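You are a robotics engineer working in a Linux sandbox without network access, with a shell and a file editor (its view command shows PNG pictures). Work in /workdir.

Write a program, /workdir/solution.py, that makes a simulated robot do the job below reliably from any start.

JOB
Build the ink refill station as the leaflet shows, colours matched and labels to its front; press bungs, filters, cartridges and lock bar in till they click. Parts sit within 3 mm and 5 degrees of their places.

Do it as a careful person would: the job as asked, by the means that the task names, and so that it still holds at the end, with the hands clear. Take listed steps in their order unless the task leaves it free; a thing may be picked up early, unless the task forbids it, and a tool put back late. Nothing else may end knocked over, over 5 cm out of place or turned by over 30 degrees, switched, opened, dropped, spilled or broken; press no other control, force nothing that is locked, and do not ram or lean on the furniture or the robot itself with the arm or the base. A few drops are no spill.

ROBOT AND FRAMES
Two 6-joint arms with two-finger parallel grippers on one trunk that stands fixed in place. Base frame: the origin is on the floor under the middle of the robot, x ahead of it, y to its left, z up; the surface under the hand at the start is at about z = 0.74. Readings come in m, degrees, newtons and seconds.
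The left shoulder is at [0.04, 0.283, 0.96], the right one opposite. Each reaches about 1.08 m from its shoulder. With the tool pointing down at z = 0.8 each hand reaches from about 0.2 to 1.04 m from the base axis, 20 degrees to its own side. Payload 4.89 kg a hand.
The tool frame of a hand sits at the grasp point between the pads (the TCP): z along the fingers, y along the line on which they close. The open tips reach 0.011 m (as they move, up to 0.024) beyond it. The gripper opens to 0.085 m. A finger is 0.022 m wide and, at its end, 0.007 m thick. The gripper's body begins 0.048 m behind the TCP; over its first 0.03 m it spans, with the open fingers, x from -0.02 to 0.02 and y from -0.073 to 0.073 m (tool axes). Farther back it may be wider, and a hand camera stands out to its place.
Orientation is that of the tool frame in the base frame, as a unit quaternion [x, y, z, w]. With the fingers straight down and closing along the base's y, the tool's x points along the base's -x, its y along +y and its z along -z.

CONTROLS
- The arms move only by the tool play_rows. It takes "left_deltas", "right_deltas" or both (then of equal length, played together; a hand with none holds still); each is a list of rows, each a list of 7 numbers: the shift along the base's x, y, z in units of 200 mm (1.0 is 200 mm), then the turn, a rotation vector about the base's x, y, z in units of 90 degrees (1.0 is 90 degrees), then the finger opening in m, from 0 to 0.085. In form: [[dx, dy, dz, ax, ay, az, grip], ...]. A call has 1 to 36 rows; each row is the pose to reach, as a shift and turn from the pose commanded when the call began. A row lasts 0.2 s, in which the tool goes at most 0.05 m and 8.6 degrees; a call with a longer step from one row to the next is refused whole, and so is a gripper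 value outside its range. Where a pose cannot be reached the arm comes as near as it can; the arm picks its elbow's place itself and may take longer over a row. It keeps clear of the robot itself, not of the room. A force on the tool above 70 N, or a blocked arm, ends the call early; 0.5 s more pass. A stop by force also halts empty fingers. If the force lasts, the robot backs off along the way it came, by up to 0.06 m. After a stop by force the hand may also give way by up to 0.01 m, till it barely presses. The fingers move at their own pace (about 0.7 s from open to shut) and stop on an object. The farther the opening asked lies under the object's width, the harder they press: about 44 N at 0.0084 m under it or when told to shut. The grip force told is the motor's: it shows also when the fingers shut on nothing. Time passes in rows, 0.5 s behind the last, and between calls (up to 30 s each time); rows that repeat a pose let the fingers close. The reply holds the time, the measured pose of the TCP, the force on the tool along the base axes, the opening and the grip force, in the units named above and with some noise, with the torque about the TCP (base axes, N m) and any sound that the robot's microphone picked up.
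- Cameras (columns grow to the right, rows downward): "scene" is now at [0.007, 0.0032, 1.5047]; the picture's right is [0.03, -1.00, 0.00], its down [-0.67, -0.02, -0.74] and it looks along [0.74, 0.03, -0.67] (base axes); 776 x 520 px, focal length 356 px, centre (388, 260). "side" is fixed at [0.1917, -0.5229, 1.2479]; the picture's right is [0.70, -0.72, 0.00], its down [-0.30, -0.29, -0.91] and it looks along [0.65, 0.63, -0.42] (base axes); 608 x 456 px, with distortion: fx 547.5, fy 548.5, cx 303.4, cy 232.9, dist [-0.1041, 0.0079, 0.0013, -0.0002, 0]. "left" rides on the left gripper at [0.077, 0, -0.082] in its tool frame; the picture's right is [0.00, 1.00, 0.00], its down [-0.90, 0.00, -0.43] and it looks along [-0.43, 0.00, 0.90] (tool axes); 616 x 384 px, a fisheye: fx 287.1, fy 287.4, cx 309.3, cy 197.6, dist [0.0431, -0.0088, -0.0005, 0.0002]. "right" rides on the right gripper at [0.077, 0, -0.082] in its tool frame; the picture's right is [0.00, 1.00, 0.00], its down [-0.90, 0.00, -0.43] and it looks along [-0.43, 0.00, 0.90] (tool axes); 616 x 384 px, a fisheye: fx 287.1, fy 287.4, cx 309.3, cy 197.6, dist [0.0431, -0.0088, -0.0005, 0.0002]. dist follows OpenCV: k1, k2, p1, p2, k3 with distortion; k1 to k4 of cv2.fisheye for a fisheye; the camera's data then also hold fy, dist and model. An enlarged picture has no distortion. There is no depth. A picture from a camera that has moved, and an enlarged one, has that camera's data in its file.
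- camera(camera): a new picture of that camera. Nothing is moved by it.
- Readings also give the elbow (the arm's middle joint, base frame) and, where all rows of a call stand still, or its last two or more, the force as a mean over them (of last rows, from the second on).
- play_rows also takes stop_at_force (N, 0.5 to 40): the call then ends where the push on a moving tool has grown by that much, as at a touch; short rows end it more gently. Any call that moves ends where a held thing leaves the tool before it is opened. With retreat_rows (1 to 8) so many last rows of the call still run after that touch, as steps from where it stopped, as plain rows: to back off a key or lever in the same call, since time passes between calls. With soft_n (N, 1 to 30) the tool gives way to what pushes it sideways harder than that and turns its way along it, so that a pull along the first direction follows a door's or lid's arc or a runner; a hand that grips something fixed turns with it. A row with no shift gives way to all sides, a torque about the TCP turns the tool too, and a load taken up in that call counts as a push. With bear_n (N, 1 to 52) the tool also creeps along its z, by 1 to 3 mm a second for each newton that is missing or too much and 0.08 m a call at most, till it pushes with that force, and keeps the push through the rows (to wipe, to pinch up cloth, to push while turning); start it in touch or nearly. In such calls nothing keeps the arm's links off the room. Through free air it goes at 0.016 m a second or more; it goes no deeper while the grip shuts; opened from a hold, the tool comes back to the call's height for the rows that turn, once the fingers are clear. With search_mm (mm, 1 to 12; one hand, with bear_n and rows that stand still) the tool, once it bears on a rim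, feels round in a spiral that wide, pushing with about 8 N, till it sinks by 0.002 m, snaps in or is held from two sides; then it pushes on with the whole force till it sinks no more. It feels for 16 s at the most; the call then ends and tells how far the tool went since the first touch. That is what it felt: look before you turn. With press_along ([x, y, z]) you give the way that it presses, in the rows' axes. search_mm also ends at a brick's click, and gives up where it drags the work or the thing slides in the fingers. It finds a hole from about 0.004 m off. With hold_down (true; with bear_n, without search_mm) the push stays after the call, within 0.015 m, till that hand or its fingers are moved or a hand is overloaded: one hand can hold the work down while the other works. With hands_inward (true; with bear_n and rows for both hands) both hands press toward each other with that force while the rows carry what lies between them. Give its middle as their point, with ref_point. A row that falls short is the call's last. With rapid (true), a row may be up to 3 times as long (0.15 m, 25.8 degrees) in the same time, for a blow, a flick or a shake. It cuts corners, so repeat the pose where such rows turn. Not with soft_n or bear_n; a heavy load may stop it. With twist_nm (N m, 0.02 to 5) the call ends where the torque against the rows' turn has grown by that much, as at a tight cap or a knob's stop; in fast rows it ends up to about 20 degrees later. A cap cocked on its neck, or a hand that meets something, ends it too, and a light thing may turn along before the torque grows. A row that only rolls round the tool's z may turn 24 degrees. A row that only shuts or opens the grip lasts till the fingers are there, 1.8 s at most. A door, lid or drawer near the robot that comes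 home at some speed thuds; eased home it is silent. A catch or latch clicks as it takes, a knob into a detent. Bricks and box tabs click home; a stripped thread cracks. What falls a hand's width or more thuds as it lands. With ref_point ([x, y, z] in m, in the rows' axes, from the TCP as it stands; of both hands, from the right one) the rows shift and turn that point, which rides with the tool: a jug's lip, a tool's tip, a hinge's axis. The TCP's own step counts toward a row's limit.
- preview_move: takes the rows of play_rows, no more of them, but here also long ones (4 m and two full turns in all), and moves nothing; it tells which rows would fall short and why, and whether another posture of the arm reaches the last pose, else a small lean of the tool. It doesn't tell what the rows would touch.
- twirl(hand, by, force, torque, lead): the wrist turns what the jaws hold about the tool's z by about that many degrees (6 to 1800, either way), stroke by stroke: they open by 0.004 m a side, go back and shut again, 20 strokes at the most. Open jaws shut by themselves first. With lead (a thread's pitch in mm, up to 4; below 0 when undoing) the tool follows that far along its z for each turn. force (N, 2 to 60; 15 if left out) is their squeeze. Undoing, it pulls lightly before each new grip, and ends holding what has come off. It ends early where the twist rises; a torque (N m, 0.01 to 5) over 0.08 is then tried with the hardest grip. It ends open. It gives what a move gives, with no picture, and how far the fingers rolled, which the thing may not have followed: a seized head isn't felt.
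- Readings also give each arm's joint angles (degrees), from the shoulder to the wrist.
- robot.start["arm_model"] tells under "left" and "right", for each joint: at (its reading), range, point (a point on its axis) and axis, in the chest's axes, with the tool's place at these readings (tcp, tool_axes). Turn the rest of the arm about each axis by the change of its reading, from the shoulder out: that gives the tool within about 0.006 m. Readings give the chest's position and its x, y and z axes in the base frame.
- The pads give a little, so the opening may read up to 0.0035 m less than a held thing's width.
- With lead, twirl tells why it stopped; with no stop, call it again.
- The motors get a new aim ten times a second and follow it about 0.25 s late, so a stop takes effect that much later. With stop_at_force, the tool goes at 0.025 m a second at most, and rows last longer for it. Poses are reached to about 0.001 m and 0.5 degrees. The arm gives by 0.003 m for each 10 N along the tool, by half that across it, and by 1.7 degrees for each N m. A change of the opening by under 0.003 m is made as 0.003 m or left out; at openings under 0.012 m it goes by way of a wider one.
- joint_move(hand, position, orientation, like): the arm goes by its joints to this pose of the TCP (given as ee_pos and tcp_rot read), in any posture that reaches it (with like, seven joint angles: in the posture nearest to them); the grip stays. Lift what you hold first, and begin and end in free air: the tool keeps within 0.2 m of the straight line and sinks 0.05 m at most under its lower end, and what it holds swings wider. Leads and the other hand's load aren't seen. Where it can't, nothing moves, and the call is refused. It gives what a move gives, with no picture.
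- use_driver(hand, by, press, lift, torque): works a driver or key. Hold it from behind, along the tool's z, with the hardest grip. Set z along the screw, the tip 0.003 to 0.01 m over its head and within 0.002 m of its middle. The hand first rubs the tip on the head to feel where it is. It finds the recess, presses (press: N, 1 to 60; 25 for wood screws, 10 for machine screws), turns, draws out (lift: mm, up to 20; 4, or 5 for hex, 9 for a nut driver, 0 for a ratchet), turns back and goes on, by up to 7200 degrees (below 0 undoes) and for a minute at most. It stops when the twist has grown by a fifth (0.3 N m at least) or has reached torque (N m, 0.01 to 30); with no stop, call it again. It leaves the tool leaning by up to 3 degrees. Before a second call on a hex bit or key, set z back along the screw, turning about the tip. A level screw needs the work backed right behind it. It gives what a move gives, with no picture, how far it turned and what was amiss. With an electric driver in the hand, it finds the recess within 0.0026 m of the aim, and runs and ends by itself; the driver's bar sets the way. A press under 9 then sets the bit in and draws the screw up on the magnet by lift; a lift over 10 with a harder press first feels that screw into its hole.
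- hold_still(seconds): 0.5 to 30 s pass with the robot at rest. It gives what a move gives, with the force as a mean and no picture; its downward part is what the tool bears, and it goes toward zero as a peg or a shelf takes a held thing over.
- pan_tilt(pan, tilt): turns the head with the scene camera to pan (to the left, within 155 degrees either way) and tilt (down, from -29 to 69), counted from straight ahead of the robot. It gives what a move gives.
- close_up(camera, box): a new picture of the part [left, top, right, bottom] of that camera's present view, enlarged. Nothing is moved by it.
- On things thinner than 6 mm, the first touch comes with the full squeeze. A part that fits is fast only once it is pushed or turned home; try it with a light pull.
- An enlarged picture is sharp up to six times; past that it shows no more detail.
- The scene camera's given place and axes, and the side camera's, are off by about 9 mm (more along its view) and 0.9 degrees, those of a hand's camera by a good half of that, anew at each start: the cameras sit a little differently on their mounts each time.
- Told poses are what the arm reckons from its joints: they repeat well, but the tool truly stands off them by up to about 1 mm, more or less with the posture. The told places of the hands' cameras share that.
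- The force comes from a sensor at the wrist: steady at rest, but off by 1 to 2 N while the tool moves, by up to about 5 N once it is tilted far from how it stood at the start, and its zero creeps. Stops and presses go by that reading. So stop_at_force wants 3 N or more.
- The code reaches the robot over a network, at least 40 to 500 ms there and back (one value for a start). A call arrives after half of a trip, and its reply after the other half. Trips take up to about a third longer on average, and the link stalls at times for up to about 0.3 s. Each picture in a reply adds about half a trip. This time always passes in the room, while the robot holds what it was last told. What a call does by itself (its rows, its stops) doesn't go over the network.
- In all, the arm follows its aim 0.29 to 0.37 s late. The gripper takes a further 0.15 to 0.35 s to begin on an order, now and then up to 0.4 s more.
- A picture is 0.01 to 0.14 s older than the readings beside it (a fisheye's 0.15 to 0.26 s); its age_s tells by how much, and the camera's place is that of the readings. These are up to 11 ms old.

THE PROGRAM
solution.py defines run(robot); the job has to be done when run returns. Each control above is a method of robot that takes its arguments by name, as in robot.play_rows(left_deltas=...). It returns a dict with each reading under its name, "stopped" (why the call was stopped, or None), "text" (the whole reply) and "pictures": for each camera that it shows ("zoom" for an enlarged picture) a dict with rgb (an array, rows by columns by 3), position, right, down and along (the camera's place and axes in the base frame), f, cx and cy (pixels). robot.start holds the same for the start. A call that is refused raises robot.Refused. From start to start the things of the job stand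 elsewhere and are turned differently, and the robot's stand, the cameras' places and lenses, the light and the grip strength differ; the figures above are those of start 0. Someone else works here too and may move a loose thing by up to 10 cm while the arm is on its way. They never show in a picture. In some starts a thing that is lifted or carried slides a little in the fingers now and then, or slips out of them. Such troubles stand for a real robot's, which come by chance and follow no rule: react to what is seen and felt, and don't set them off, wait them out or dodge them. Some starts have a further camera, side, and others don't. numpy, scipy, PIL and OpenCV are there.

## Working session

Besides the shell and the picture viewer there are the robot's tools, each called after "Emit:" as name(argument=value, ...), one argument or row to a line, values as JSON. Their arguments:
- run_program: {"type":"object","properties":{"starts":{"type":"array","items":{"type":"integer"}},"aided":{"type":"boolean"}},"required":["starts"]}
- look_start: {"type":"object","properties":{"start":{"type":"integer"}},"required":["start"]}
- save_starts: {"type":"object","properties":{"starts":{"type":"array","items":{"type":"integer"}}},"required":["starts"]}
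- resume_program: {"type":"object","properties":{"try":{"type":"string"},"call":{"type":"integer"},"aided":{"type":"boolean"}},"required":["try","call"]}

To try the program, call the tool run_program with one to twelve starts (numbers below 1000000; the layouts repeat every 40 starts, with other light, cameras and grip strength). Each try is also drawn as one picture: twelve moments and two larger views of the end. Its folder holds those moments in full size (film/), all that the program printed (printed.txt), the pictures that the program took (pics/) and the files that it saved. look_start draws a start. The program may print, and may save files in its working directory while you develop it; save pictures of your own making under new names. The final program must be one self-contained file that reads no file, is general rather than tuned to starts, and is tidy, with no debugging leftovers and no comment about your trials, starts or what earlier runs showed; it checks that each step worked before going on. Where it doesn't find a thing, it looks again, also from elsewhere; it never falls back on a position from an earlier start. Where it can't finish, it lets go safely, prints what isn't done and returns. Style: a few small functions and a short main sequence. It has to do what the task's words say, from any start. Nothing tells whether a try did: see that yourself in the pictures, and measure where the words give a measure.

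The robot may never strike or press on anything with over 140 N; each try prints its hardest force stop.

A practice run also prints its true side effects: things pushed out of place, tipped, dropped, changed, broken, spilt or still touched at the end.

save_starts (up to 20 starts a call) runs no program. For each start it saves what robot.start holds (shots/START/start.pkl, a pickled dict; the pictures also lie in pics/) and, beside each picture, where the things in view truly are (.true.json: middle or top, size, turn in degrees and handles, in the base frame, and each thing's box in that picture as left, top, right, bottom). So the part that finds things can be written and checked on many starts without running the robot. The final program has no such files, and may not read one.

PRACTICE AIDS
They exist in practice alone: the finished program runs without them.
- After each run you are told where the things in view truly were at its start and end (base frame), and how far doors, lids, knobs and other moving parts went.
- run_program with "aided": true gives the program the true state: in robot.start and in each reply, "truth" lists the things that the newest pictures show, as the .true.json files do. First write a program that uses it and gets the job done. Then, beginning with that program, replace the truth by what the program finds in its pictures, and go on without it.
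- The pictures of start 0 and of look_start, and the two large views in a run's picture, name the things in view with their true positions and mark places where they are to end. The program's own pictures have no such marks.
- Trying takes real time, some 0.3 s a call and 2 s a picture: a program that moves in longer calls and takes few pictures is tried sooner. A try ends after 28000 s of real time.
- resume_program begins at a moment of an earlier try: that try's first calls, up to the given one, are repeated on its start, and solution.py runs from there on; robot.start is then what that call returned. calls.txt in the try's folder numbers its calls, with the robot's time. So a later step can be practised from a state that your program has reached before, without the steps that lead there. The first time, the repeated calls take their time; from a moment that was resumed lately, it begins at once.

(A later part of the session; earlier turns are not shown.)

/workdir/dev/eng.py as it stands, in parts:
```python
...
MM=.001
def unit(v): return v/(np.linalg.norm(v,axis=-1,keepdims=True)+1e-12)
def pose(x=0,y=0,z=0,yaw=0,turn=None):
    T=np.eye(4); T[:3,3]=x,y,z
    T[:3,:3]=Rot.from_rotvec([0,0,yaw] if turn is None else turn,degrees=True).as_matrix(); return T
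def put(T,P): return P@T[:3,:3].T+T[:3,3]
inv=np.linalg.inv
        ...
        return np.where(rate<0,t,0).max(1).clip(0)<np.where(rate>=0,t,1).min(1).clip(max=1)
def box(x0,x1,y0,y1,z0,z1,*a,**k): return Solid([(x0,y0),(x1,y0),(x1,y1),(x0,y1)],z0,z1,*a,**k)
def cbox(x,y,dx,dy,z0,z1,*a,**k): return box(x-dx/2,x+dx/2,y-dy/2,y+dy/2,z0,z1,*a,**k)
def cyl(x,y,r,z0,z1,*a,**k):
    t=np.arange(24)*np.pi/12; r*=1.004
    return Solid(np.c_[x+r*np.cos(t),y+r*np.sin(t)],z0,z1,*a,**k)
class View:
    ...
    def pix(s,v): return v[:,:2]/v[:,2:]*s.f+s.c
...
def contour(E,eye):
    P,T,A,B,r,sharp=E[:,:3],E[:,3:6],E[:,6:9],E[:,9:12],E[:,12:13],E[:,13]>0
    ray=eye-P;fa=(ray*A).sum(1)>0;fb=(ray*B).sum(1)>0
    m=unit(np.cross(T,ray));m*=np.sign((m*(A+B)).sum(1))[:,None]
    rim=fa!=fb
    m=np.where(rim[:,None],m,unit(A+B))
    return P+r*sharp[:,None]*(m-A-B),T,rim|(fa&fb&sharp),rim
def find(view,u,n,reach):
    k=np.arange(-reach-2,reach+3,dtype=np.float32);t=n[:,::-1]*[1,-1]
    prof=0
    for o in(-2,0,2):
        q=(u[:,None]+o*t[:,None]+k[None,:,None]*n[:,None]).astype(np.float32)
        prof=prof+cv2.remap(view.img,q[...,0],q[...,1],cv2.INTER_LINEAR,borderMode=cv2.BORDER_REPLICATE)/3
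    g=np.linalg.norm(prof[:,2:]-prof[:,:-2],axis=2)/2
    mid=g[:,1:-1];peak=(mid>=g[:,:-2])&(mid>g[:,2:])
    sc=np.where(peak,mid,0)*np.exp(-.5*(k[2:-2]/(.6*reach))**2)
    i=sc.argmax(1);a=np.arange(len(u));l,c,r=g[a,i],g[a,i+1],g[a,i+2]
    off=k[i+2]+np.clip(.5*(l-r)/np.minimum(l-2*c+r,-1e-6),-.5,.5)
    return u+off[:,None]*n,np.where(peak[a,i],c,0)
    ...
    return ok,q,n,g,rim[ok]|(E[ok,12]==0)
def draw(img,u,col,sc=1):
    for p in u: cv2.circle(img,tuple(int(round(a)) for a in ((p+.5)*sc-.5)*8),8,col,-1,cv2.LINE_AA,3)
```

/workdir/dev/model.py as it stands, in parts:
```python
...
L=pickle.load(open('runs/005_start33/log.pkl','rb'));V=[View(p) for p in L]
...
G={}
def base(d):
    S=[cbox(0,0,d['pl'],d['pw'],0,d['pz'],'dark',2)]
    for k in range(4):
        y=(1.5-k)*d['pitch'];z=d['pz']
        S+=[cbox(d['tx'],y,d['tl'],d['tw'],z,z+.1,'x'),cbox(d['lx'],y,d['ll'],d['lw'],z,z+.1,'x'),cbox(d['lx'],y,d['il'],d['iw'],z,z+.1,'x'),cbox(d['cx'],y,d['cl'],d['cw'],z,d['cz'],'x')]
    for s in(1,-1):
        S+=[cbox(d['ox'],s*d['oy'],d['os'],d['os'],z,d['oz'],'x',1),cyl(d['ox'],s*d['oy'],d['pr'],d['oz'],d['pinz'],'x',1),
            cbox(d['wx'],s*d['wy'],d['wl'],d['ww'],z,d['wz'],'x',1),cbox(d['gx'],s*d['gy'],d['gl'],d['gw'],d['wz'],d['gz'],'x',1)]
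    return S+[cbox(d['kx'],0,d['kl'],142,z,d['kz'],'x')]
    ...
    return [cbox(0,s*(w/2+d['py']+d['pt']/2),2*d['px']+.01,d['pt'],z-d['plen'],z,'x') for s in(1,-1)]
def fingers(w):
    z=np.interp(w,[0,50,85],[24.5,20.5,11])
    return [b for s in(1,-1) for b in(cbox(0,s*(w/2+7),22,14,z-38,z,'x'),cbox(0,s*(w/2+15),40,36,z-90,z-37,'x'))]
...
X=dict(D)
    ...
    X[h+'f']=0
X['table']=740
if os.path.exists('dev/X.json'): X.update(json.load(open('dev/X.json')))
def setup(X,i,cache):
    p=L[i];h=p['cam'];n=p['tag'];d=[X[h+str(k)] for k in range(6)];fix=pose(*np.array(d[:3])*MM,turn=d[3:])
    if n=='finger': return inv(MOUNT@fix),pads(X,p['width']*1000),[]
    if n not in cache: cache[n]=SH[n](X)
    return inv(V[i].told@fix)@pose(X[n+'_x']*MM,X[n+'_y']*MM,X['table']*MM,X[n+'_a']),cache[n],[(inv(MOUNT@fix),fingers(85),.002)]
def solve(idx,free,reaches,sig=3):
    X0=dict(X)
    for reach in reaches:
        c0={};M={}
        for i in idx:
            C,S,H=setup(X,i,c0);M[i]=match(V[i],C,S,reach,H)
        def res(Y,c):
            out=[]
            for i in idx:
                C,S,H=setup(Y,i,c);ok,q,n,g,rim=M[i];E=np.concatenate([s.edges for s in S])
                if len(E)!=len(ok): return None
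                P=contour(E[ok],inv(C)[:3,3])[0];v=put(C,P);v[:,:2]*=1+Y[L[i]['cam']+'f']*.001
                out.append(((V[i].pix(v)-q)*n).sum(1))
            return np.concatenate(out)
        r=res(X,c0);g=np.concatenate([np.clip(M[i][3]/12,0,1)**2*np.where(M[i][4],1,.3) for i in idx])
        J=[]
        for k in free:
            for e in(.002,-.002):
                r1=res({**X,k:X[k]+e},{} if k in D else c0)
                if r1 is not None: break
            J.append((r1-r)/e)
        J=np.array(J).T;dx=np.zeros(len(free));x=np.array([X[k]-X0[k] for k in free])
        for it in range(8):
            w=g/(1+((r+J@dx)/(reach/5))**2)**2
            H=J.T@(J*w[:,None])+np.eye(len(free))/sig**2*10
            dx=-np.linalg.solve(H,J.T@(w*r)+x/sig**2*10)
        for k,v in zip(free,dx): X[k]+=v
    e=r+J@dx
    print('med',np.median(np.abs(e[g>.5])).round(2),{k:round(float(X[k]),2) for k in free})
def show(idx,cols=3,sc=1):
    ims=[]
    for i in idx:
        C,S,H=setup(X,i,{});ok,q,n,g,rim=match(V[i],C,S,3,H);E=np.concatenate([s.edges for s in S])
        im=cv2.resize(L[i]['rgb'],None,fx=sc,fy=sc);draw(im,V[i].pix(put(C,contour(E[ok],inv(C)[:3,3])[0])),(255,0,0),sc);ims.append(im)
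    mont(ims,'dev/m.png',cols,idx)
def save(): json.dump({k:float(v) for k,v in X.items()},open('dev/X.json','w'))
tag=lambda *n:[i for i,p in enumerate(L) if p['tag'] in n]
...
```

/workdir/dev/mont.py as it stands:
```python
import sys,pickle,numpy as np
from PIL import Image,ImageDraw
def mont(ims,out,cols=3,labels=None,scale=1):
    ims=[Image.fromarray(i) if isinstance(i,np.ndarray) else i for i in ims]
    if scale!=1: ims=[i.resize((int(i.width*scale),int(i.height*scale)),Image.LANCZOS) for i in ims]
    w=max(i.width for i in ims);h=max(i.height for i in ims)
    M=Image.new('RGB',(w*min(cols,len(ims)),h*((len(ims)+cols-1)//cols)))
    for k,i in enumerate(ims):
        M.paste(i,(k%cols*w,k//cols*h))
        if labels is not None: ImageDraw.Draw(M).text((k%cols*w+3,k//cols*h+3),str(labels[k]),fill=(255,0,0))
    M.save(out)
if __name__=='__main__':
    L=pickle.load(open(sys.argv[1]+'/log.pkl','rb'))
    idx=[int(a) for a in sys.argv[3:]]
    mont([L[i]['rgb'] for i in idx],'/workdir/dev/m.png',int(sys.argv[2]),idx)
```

View /workdir/dev/m.png

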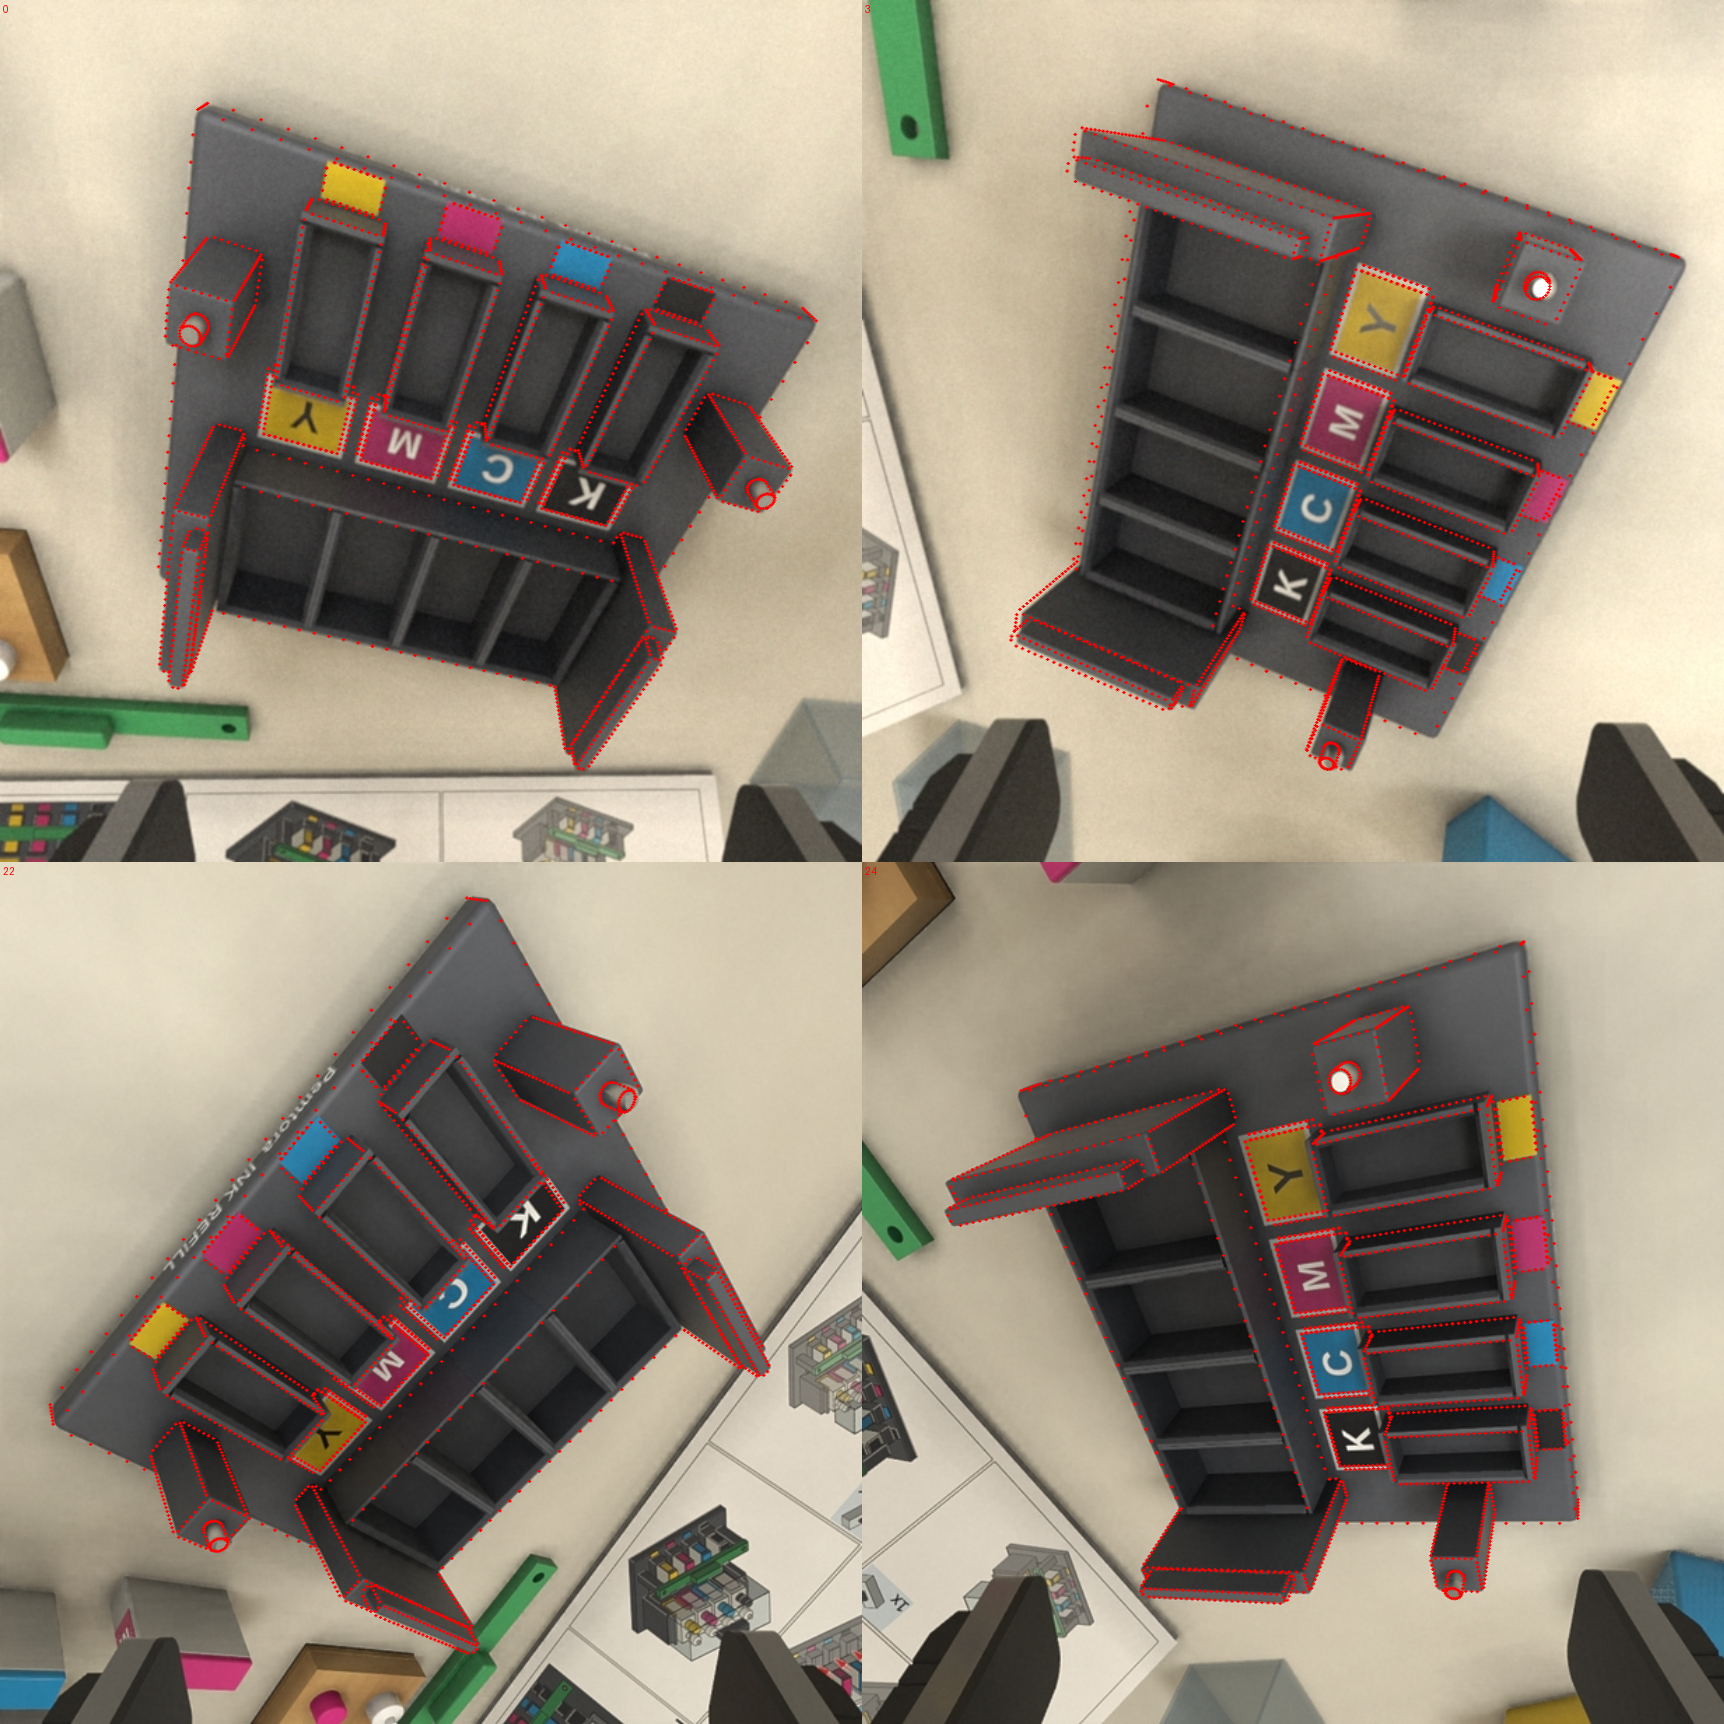

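```bash
cd /workdir; python3 - <<'E'
import re
s=open('dev/eng.py').read()
a=s.index('        rows=[]');b=s.index('def box(')
s=s[:a]+'''        nxt=lambda v:np.roll(v,-1,0);ups=np.tile(up,(n,1))
        a,b=np.r_[hi,lo,nxt(lo)],np.r_[nxt(hi),nxt(lo),nxt(hi)]
        length=np.linalg.norm(b-a,axis=1)
        count=np.where(length<.3*MM,0,np.clip(length/(2.37*MM),1,24)).astype(int)*used
        if z1-z0<.5: count[n:]=0
        k=np.repeat(np.arange(3*n),count);t=np.concatenate([(np.arange(c)+1)/(c+1) for c in count])[:,None]
        s.edges=np.c_[put(frame,a[k]+t*(b-a)[k]),unit(b-a)[k]@R.T,np.r_[side,side,side][k]@R.T,np.r_[ups,-ups,nxt(side)][k]@R.T,np.full(len(k),bevel*MM),(k<2*n)|(n==4)]
    def depth(s,eye,rays,grow=0):
        gap=s.offsets+grow-s.normals@eye; rate=rays@s.normals.T+1e-12
        t=gap/rate; near=np.where(rate<0,t,0).max(1)
        return np.where(near<np.where(rate>0,t,9).min(1),near,9)
'''+s[b:]
a=s.index('def find(');b=s.index('def draw(')
s=s[:a]+'''TONES=dict(table=(180,172,155),dark=(70,70,73),black=(40,40,40),cyan=(40,125,170),magenta=(175,40,100),yellow=(195,160,30),white=(185,180,172),grey=(140,138,130),green=(50,125,70),wood=(155,110,60),clear=(135,140,138),pad=(100,96,92),pin=(140,135,130),finger=(38,36,34))
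def find(view,u,n,reach,want):
    k=np.arange(-reach-2,reach+3,dtype=np.float32);t=n[:,::-1]*[1,-1]
    prof=0
    for o in(-2,0,2):
        q=(u[:,None]+o*t[:,None]+k[None,:,None]*n[:,None]).astype(np.float32)
        prof=prof+cv2.remap(view.img,q[...,0],q[...,1],cv2.INTER_LINEAR,borderMode=cv2.BORDER_REPLICATE)/3
    d=(prof[:,2:]-prof[:,:-2])/2
    g=np.where(np.linalg.norm(want,axis=1)[:,None]>40,(d*unit(want)[:,None]).sum(2),np.linalg.norm(d,axis=2))
    mid=g[:,1:-1];peak=(mid>=g[:,:-2])&(mid>g[:,2:])&(mid>0)
    sc=np.where(peak,mid,0)*np.exp(-.5*(k[2:-2]/(.6*reach))**2)
    i=sc.argmax(1);a=np.arange(len(u));l,c,r=g[a,i],g[a,i+1],g[a,i+2]
    off=k[i+2]+np.clip(.5*(l-r)/np.minimum(l-2*c+r,-1e-6),-.5,.5)
    return u+off[:,None]*n,np.where(peak[a,i],c,0)
def match(view,C,solids,reach,hiders=()):
    eye=inv(C)[:3,3];E=np.concatenate([s.edges for s in solids])
    own=np.repeat(np.arange(len(solids)),[len(s.edges) for s in solids])
    P,T,ok,rim=contour(E,eye)
    v=put(C,P);ok&=v[:,2]>.02;u=view.pix(v);h,w=view.img.shape[:2]
    ok&=((u>6)&(u<[w-6,h-6])).all(1)
    for s in solids: ok[ok]&=s.depth(eye,E[ok,:3]-eye,-.15*MM)>1
    for H,ss,g in hiders:
        e=inv(H)[:3,3]
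        for s in ss: ok[ok]&=s.depth(e,put(inv(H),v[ok])-e,g)>1
    if not ok.any(): return ok,np.zeros((0,2)),np.zeros((0,2)),np.zeros(0),np.zeros(0,bool)
    ray=P[ok]-eye;m=unit(np.cross(T[ok],ray))
    n=unit(view.pix(put(C,P[ok]+T[ok]*MM))-u[ok])[:,::-1]*[1,-1]
    n*=np.sign(((view.pix(put(C,P[ok]+m*MM))-u[ok])*n).sum(1))[:,None]
    tones=np.array([TONES['table']]+[TONES[s.tone] for s in solids])
    A,B=(tones[np.argmin([np.full(len(ray),8.)]+[s.depth(eye,ray+k*m*.9*MM) for s in solids],0)] for k in(-1,1))
    q,g=find(view,u[ok],n,reach,B-A)
    return ok,q,n,g,(A!=B).any(1)
'''+s[b:]
open('dev/eng.py','w').write(s)
s=open('dev/model.py').read()
a=s.index('def base(d)');b=s.index('def fingers')
s=s[:a]+'''INK=['black','cyan','magenta','yellow']
def base(d):
    S=[cbox(0,0,d['pl'],d['pw'],0,d['pz'],'dark',2)]
    for k,c in enumerate(INK):
        y=(1.5-k)*d['pitch'];z=d['pz']
        S+=[cbox(d['tx'],y,d['tl'],d['tw'],z,z+.1,c),cbox(d['lx'],y,d['ll'],d['lw'],z,z+.1,'white'),cbox(d['lx'],y,d['il'],d['iw'],z,z+.12,c),cbox(d['cx'],y,d['cl'],d['cw'],z,d['cz'],'dark')]
    for s in(1,-1):
        S+=[cbox(d['ox'],s*d['oy'],d['os'],d['os'],z,d['oz'],'dark',1),cyl(d['ox'],s*d['oy'],d['pr'],d['oz'],d['pinz'],'pin',1),
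            cbox(d['wx'],s*d['wy'],d['wl'],d['ww'],z,d['wz'],'dark',1),cbox(d['gx'],s*d['gy'],d['gl'],d['gw'],d['wz'],d['gz'],'dark',1)]
    return S+[cbox(d['kx'],0,d['kl'],142,z,d['kz'],'dark')]
def tank(d): return [cbox(0,0,d['tL'],d['tW'],0,d['tcap'],'cyan',0),cbox(0,0,d['tL'],d['tW'],d['tcap'],d['ttop'],'white',1.5),cyl(d['n1'],0,d['r1'],d['ttop'],d['nz'],'cyan'),cyl(d['n2'],0,d['r2'],d['ttop'],d['nz'],'white')]
def hood(d): return [cbox(0,0,d['hl'],d['hw'],0,d['hz'],'clear',.5),cbox(d['hhx'],0,d['hhl'],d['hhw'],d['hz'],d['hhz'],'dark',1.5)]
def cart(d): return [cbox(0,0,d['cL'],d['cW'],0,d['ccap'],'grey',.5),cbox(0,0,d['cL'],d['cW'],d['ccap'],d['cZ'],'magenta',.8)]
def tray(d):
    S=[cbox(0,0,d['yl'],d['yw'],0,d['yz'],'wood')]
    for k,c in enumerate(['magenta','black','yellow','cyan']):
        y=(1.5-k)*d['bp'];S+=[cyl(d['bx'],y,d['br'],d['yz'],d['bz'],c,1),cyl(d['fx'],y,d['fr'],d['yz'],d['fz'],'white',1),cyl(d['fx'],y,d['fr2'],d['fz'],d['fz2'],'white')]
    return S
def bar(d): return [cbox(0,0,d['bl'],d['bw'],0,d['bt'],'green'),cbox(0,0,d['bhl'],d['bhw'],d['bt'],d['bhz'],'green',1.5)]+[cyl(0,s*d['hy'],d['hr'],d['bt'],d['bt']+.05,'black') for s in(1,-1)]
def pads(d,w):
    z=np.interp(w,[0,20.3,50.4,85.1],[d['z0'],d['z20'],d['z50'],d['z85']])
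    return [b for s in(1,-1) for b in(cbox(0,s*(w/2+d['py']+d['pt']/2),2*d['px']+.01,d['pt'],z-d['plen'],z,'pad'),)]
'''+s[b:]
s=s.replace("np.where(M[i][4],1,.3)","np.where(M[i][4],1,.2 if reach<5 else 0)*(np.where(M[i][4],3,15) if L[i]['tag']=='finger' else 1)")
open('dev/model.py','w').write(s)
E
time python3 - <<'E'
import sys; sys.path.insert(0,'dev')
from model import *
X.update(lx=-7,ll=26,il=23,iw=27,lw=30,pl=164,pw=190)
solve(tag('base'),cams+P('base'),[15,10,6,4])
solve(tag('base'),cams+P('base')+['pz']+rng('pitch','kz'),[8,6,4,3,3])
O=('tank','hood','cart','tray','bar')
solve(tag(*O),P(*O),[40,30,20,10,6],10)
solve(tag(*O),P(*O)+rng('tL','hr'),[20,15,10,6,4])
solve(tag('base',*O),cams+P('base',*O)+['pz']+rng('pitch','hr'),[6,4,3,3])
save();show([3,7,13,26,31,34,17,19,39],3)
E
```

```text
med 0.88 {'left0': -4.27, 'left1': -4.41, 'left2': -4.06, 'left3': -0.83, 'left4': -0.17, 'left5': -0.25, 'right0': -1.05, 'right1': -2.29, 'right2': -6.71, 'right3': 0.12, 'right4': -0.51, 'right5': 0.62, 'base_x': 852.39, 'base_y': 49.61, 'base_a': -16.61}
med 0.24 {'left0': -4.07, 'left1': -4.31, 'left2': -3.71, 'left3': -0.75, 'left4': -0.23, 'left5': -0.28, 'right0': -1.69, 'right1': -2.94, 'right2': -6.25, 'right3': 0.09, 'right4': -0.4, 'right5': 0.75, 'base_x': 851.74, 'base_y': 49.71, 'base_a': -16.59, 'pz': 14.67, 'pitch': 34.21, 'tx': -75.71, 'tl': 9.34, 'tw': 16.34, 'lx': -6.23, 'll': 27.65, 'lw': 29.62, 'il': 23.53, 'iw': 25.84, 'cx': -45.52, 'cl': 50.95, 'cw': 22.98, 'cz': 28.51, 'ox': -43.97, 'oy': 80.54, 'os': 15.99, 'oz': 57.09, 'pr': 2.28, 'pinz': 66.35, 'wx': 40.35, 'wl': 67.98, 'wy': 75.16, 'ww': 10.53, 'wz': 68.7, 'gx': 40.41, 'gl': 58.32, 'gy': 72.45, 'gw': 5.0, 'gz': 78.65, 'kx': 41.24, 'kl': 56.38, 'kz': 38.33}
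med 1.62 {'tank_x': 764.3, 'tank_y': 222.29, 'tank_a': -36.01, 'hood_x': 1022.74, 'hood_y': 296.31, 'hood_a': -6.77, 'cart_x': 814.43, 'cart_y': -94.22, 'cart_a': -3.44, 'tray_x': 919.05, 'tray_y': -194.26, 'tray_a': -3.75, 'bar_x': 995.93, 'bar_y': -133.47, 'bar_a': -4.12}
med 0.52 {'tank_x': 763.84, 'tank_y': 222.79, 'tank_a': -35.1, 'hood_x': 1023.27, 'hood_y': 296.15, 'hood_a': -6.89, 'cart_x': 814.27, 'cart_y': -94.19, 'cart_a': -3.5, 'tray_x': 919.25, 'tray_y': -194.65, 'tray_a': -3.84, 'bar_x': 993.54, 'bar_y': -133.77, 'bar_a': -4.1, 'tL': 51.28, 'tW': 27.21, 'tcap': 53.39, 'ttop': 71.11, 'n1': -11.83, 'n2': 14.42, 'r1': 7.91, 'r2': 6.27, 'nz': 79.95, 'hl': 66.03, 'hw': 157.16, 'hz': 49.78, 'hhl': 13.41, 'hhw': 50.02, 'hhz': 64.74, 'hhx': 0.42, 'cL': 43.78, 'cW': 16.27, 'ccap': 38.82, 'cZ': 41.96, 'yl': 71.38, 'yw': 152.86, 'yz': 15.74, 'bx': -15.82, 'br': 8.11, 'bz': 27.09, 'fx': 21.0, 'fr': 9.2, 'fz': 25.63, 'fr2': 1.73, 'fz2': 29.75, 'bp': 36.79, 'bl': 17.61, 'bw': 178.54, 'bt': 8.17, 'bhl': 10.51, 'bhw': 49.9, 'bhz': 22.01, 'hy': 80.46, 'hr': 3.51}
med 0.27 {'left0': -3.99, 'left1': -4.27, 'left2': -3.2, 'left3': -0.72, 'left4': -0.24, 'left5': -0.32, 'right0': -1.74, 'right1': -3.02, 'right2': -5.74, 'right3': 0.1, 'right4': -0.38, 'right5': 0.68, 'base_x': 851.93, 'base_y': 49.7, 'base_a': -16.56, 'tank_x': 763.84, 'tank_y': 222.82, 'tank_a': -34.9, 'hood_x': 1023.43, 'hood_y': 296.18, 'hood_a': -6.83, 'cart_x': 814.28, 'cart_y': -94.16, 'cart_a': -3.48, 'tray_x': 919.21, 'tray_y': -194.56, 'tray_a': -3.75, 'bar_x': 993.73, 'bar_y': -133.83, 'bar_a': -4.0, 'pz': 14.51, 'pitch': 34.17, 'tx': -75.72, 'tl': 9.34, 'tw': 16.32, 'lx': -6.42, 'll': 27.84, 'lw': 29.57, 'il': 23.64, 'iw': 25.8, 'cx': -44.85, 'cl': 52.35, 'cw': 22.94, 'cz': 28.09, 'ox': -44.01, 'oy':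 80.44, 'os': 15.98, 'oz': 56.86, 'pr': 2.26, 'pinz': 66.18, 'wx': 40.15, 'wl': 67.84, 'wy': 75.04, 'ww': 10.54, 'wz': 68.49, 'gx': 40.22, 'gl': 58.18, 'gy': 72.33, 'gw': 5.01, 'gz': 78.43, 'kx': 41.12, 'kl': 56.3, 'kz': 38.12, 'tL': 51.15, 'tW': 27.23, 'tcap': 53.24, 'ttop': 70.86, 'n1': -11.8, 'n2': 14.41, 'r1': 7.87, 'r2': 6.26, 'nz': 79.77, 'hl': 65.99, 'hw': 156.91, 'hz': 49.58, 'hhl': 13.42, 'hhw': 49.94, 'hhz': 64.51, 'hhx': 0.42, 'cL': 43.65, 'cW': 16.04, 'ccap': 38.27, 'cZ': 41.82, 'yl': 71.86, 'yw': 153.59, 'yz': 15.45, 'bx': -15.62, 'br': 8.07, 'bz': 26.93, 'fx': 21.14, 'fr': 9.17, 'fz': 25.46, 'fr2': 3.04, 'fz2': 29.16, 'bp': 36.74, 'bl': 17.78, 'bw': 178.44, 'bt': 7.95, 'bhl': 10.47, 'bhw': 49.94, 'bhz': 21.87, 'hy': 80.38, 'hr': 3.51}
real	1m21.261s
user	1m22.707s
sys	0m0.637s
```

View /workdir/dev/m.png

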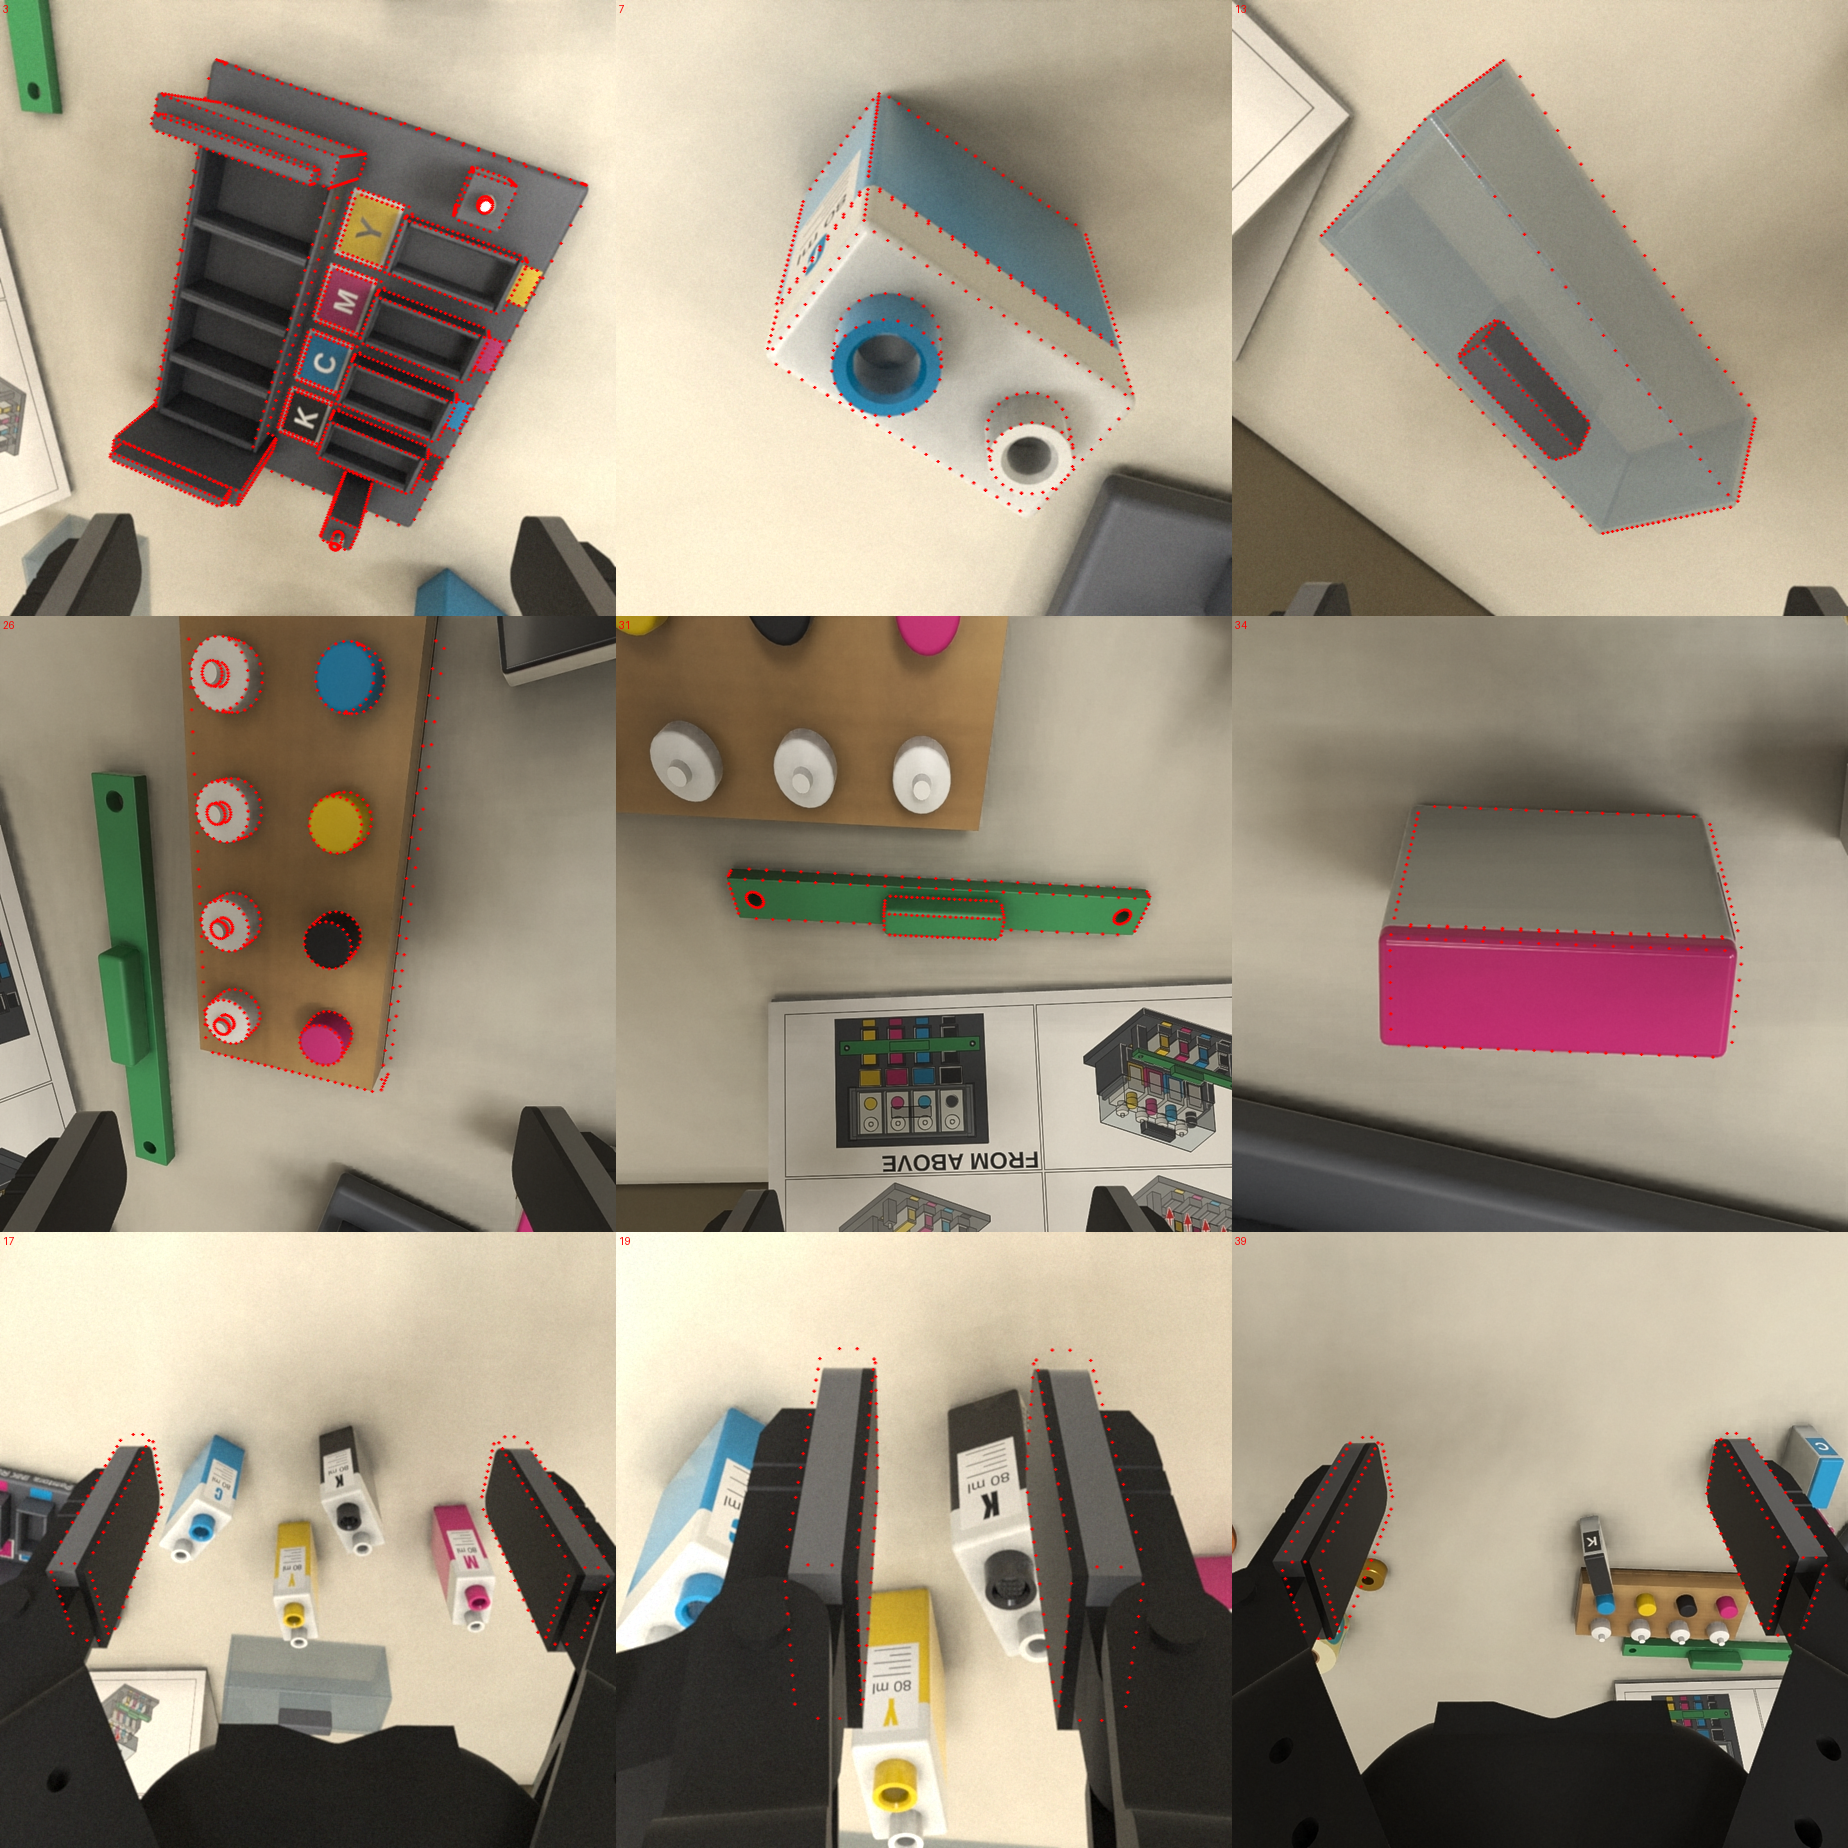

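```bash
cd /workdir; python3 - <<'E'
s=open('dev/model.py').read()
s=s.replace("""(cbox(0,s*(w/2+d['py']+d['pt']/2),2*d['px']+.01,d['pt'],z-d['plen'],z,'pad'),)]""","""(cbox(0,s*(w/2+d['py']+d['ps']+d['pt']/2),2*d['px']+.01,d['pt'],z-d['plen'],z,'pad'),cbox(0,s*(w/2+d['py']+d['ps']/2),2*d['px']+.01,d['ps'],z-d['plen'],z,'finger'),
      cbox(0,s*(w/2+11),14,9,z-38,z-6,'finger',used=False),cbox(-2,s*(w/2+14),26,22,z-60,z-39,'finger',used=False))]""")
s=s.replace("pt=7,","pt=6.35,ps=1.2,")
s=s.replace("X['table']=740","X['table']=740\nfor i in range(len(L)):\n    for k in 'xyz': X[f'v{i}{k}']=0")
s=s.replace("return inv(V[i].told@fix)@","return inv(pose(*[X[f'v{i}{k}']*MM*.1 for k in 'xyz'])@V[i].told@fix)@")
s=s.replace("for k in free})","for k in free if k[0]!='v'})")
s+="\nvw=lambda idx:[f'v{i}{k}' for i in idx for k in 'xyz']\n"
open('dev/model.py','w').write(s)
E
time python3 - <<'E'
import sys; sys.path.insert(0,'dev')
from model import *
O=('tank','hood','cart','tray','bar')
X.update(pt=6.35,py=0,z85=8,z50=17.5,z20=21,z0=21.5,yl=75,yz=17)
solve(tag('finger'),rng('pt','py'),[20,15,10,6,4,3])
solve(tag('tray'),P('tray')+rng('yl','bp'),[20,15,10,6,4])
A=tag('base','finger',*O)
solve(A,cams+['leftf','rightf','table']+P('base',*O)+rng('pt','py'),[12,8,6,4,3])
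save()
solve(tag('base',*O),vw(tag('base',*O)),[15,10,6,4],30)
for i in tag('base',*O): print(i,L[i]['tag'],np.array([X[k]*.1 for k in vw([i])]),end=';')
E
```

```text
med 0.56 {'pt': 5.08, 'ps': 1.54, 'plen': 36.77, 'z85': 8.37, 'z50': 18.83, 'z20': 22.17, 'z0': 21.94, 'py': 0.13}
med 0.47 {'tray_x': 920.62, 'tray_y': -194.65, 'tray_a': -3.75, 'yl': 74.66, 'yw': 153.52, 'yz': 15.48, 'bx': -17.04, 'br': 8.08, 'bz': 26.9, 'fx': 19.73, 'fr': 9.18, 'fz': 25.41, 'fr2': 3.11, 'fz2': 29.1, 'bp': 36.74}
med 0.36 {'left0': -3.92, 'left1': -3.84, 'left2': -2.33, 'left3': -0.61, 'left4': -0.26, 'left5': -0.29, 'right0': -0.41, 'right1': -0.47, 'right2': -5.49, 'right3': 0.64, 'right4': -0.64, 'right5': 0.74, 'leftf': -3.76, 'rightf': -0.61, 'table': 740.0, 'base_x': 851.92, 'base_y': 49.73, 'base_a': -16.6, 'tank_x': 763.85, 'tank_y': 222.84, 'tank_a': -34.94, 'hood_x': 1023.46, 'hood_y': 296.2, 'hood_a': -6.89, 'cart_x': 814.52, 'cart_y': -93.39, 'cart_a': -2.71, 'tray_x': 919.86, 'tray_y': -194.13, 'tray_a': -4.0, 'bar_x': 994.21, 'bar_y': -133.62, 'bar_a': -4.19, 'pt': 5.05, 'ps': 1.54, 'plen': 37.18, 'z85': 9.16, 'z50': 19.47, 'z20': 22.72, 'z0': 19.59, 'py': 0.05}
med 0.24 {}
0 base [-0.06  0.06  0.08];1 base [-0.06  0.08 -0.07];2 base [ 0.   -0.04  0.1 ];3 base [0.22 0.1  0.23];4 base [-0.15  0.01 -0.1 ];5 base [-0.03 -0.02  0.13];6 base [-0.01 -0.   -0.  ];7 tank [-0.01  0.03 -0.13];8 tank [ 0.02  0.01 -0.35];9 tank [ 0.18 -0.13 -0.29];10 tank [-0.13  0.03  0.05];11 tank [-0.   -0.03 -0.15];12 tank [-0.18  0.96 -1.43];13 hood [ 0.   -0.07 -0.07];14 hood [ 0.24 -0.16  0.47];15 hood [-0.12  0.05  0.04];16 hood [-0.23  0.07  0.21];21 base [-0.04 -0.14 -0.06];22 base [-0.45 -1.96 -0.13];23 base [-0.63 -0.28  0.11];24 base [-0.88  0.85 -0.54];25 base [-1.7   0.8  -0.93];26 tray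 [-0.11 -0.09  0.01];27 tray [ 1.26 -0.03 -0.01];28 tray [-1.19  0.15 -0.35];29 tray [-0.3   0.4   0.74];30 bar [-0.07 -1.12 -0.28];31 bar [ 0.66 -0.18 -1.03];32 bar [-0.05 -0.02  0.03];33 bar [-0.98  0.95 -0.45];34 cart [-0.29  0.59 -1.57];35 cart [ 0.36  0.42 -1.86];36 cart [ 0.36 -0.16  0.2 ];37 cart [-0.39  0.04 -0.15];38 cart [ 0.06  0.23 -0.15];
real	1m8.553s
user	1m9.629s
sys	0m0.597s
```

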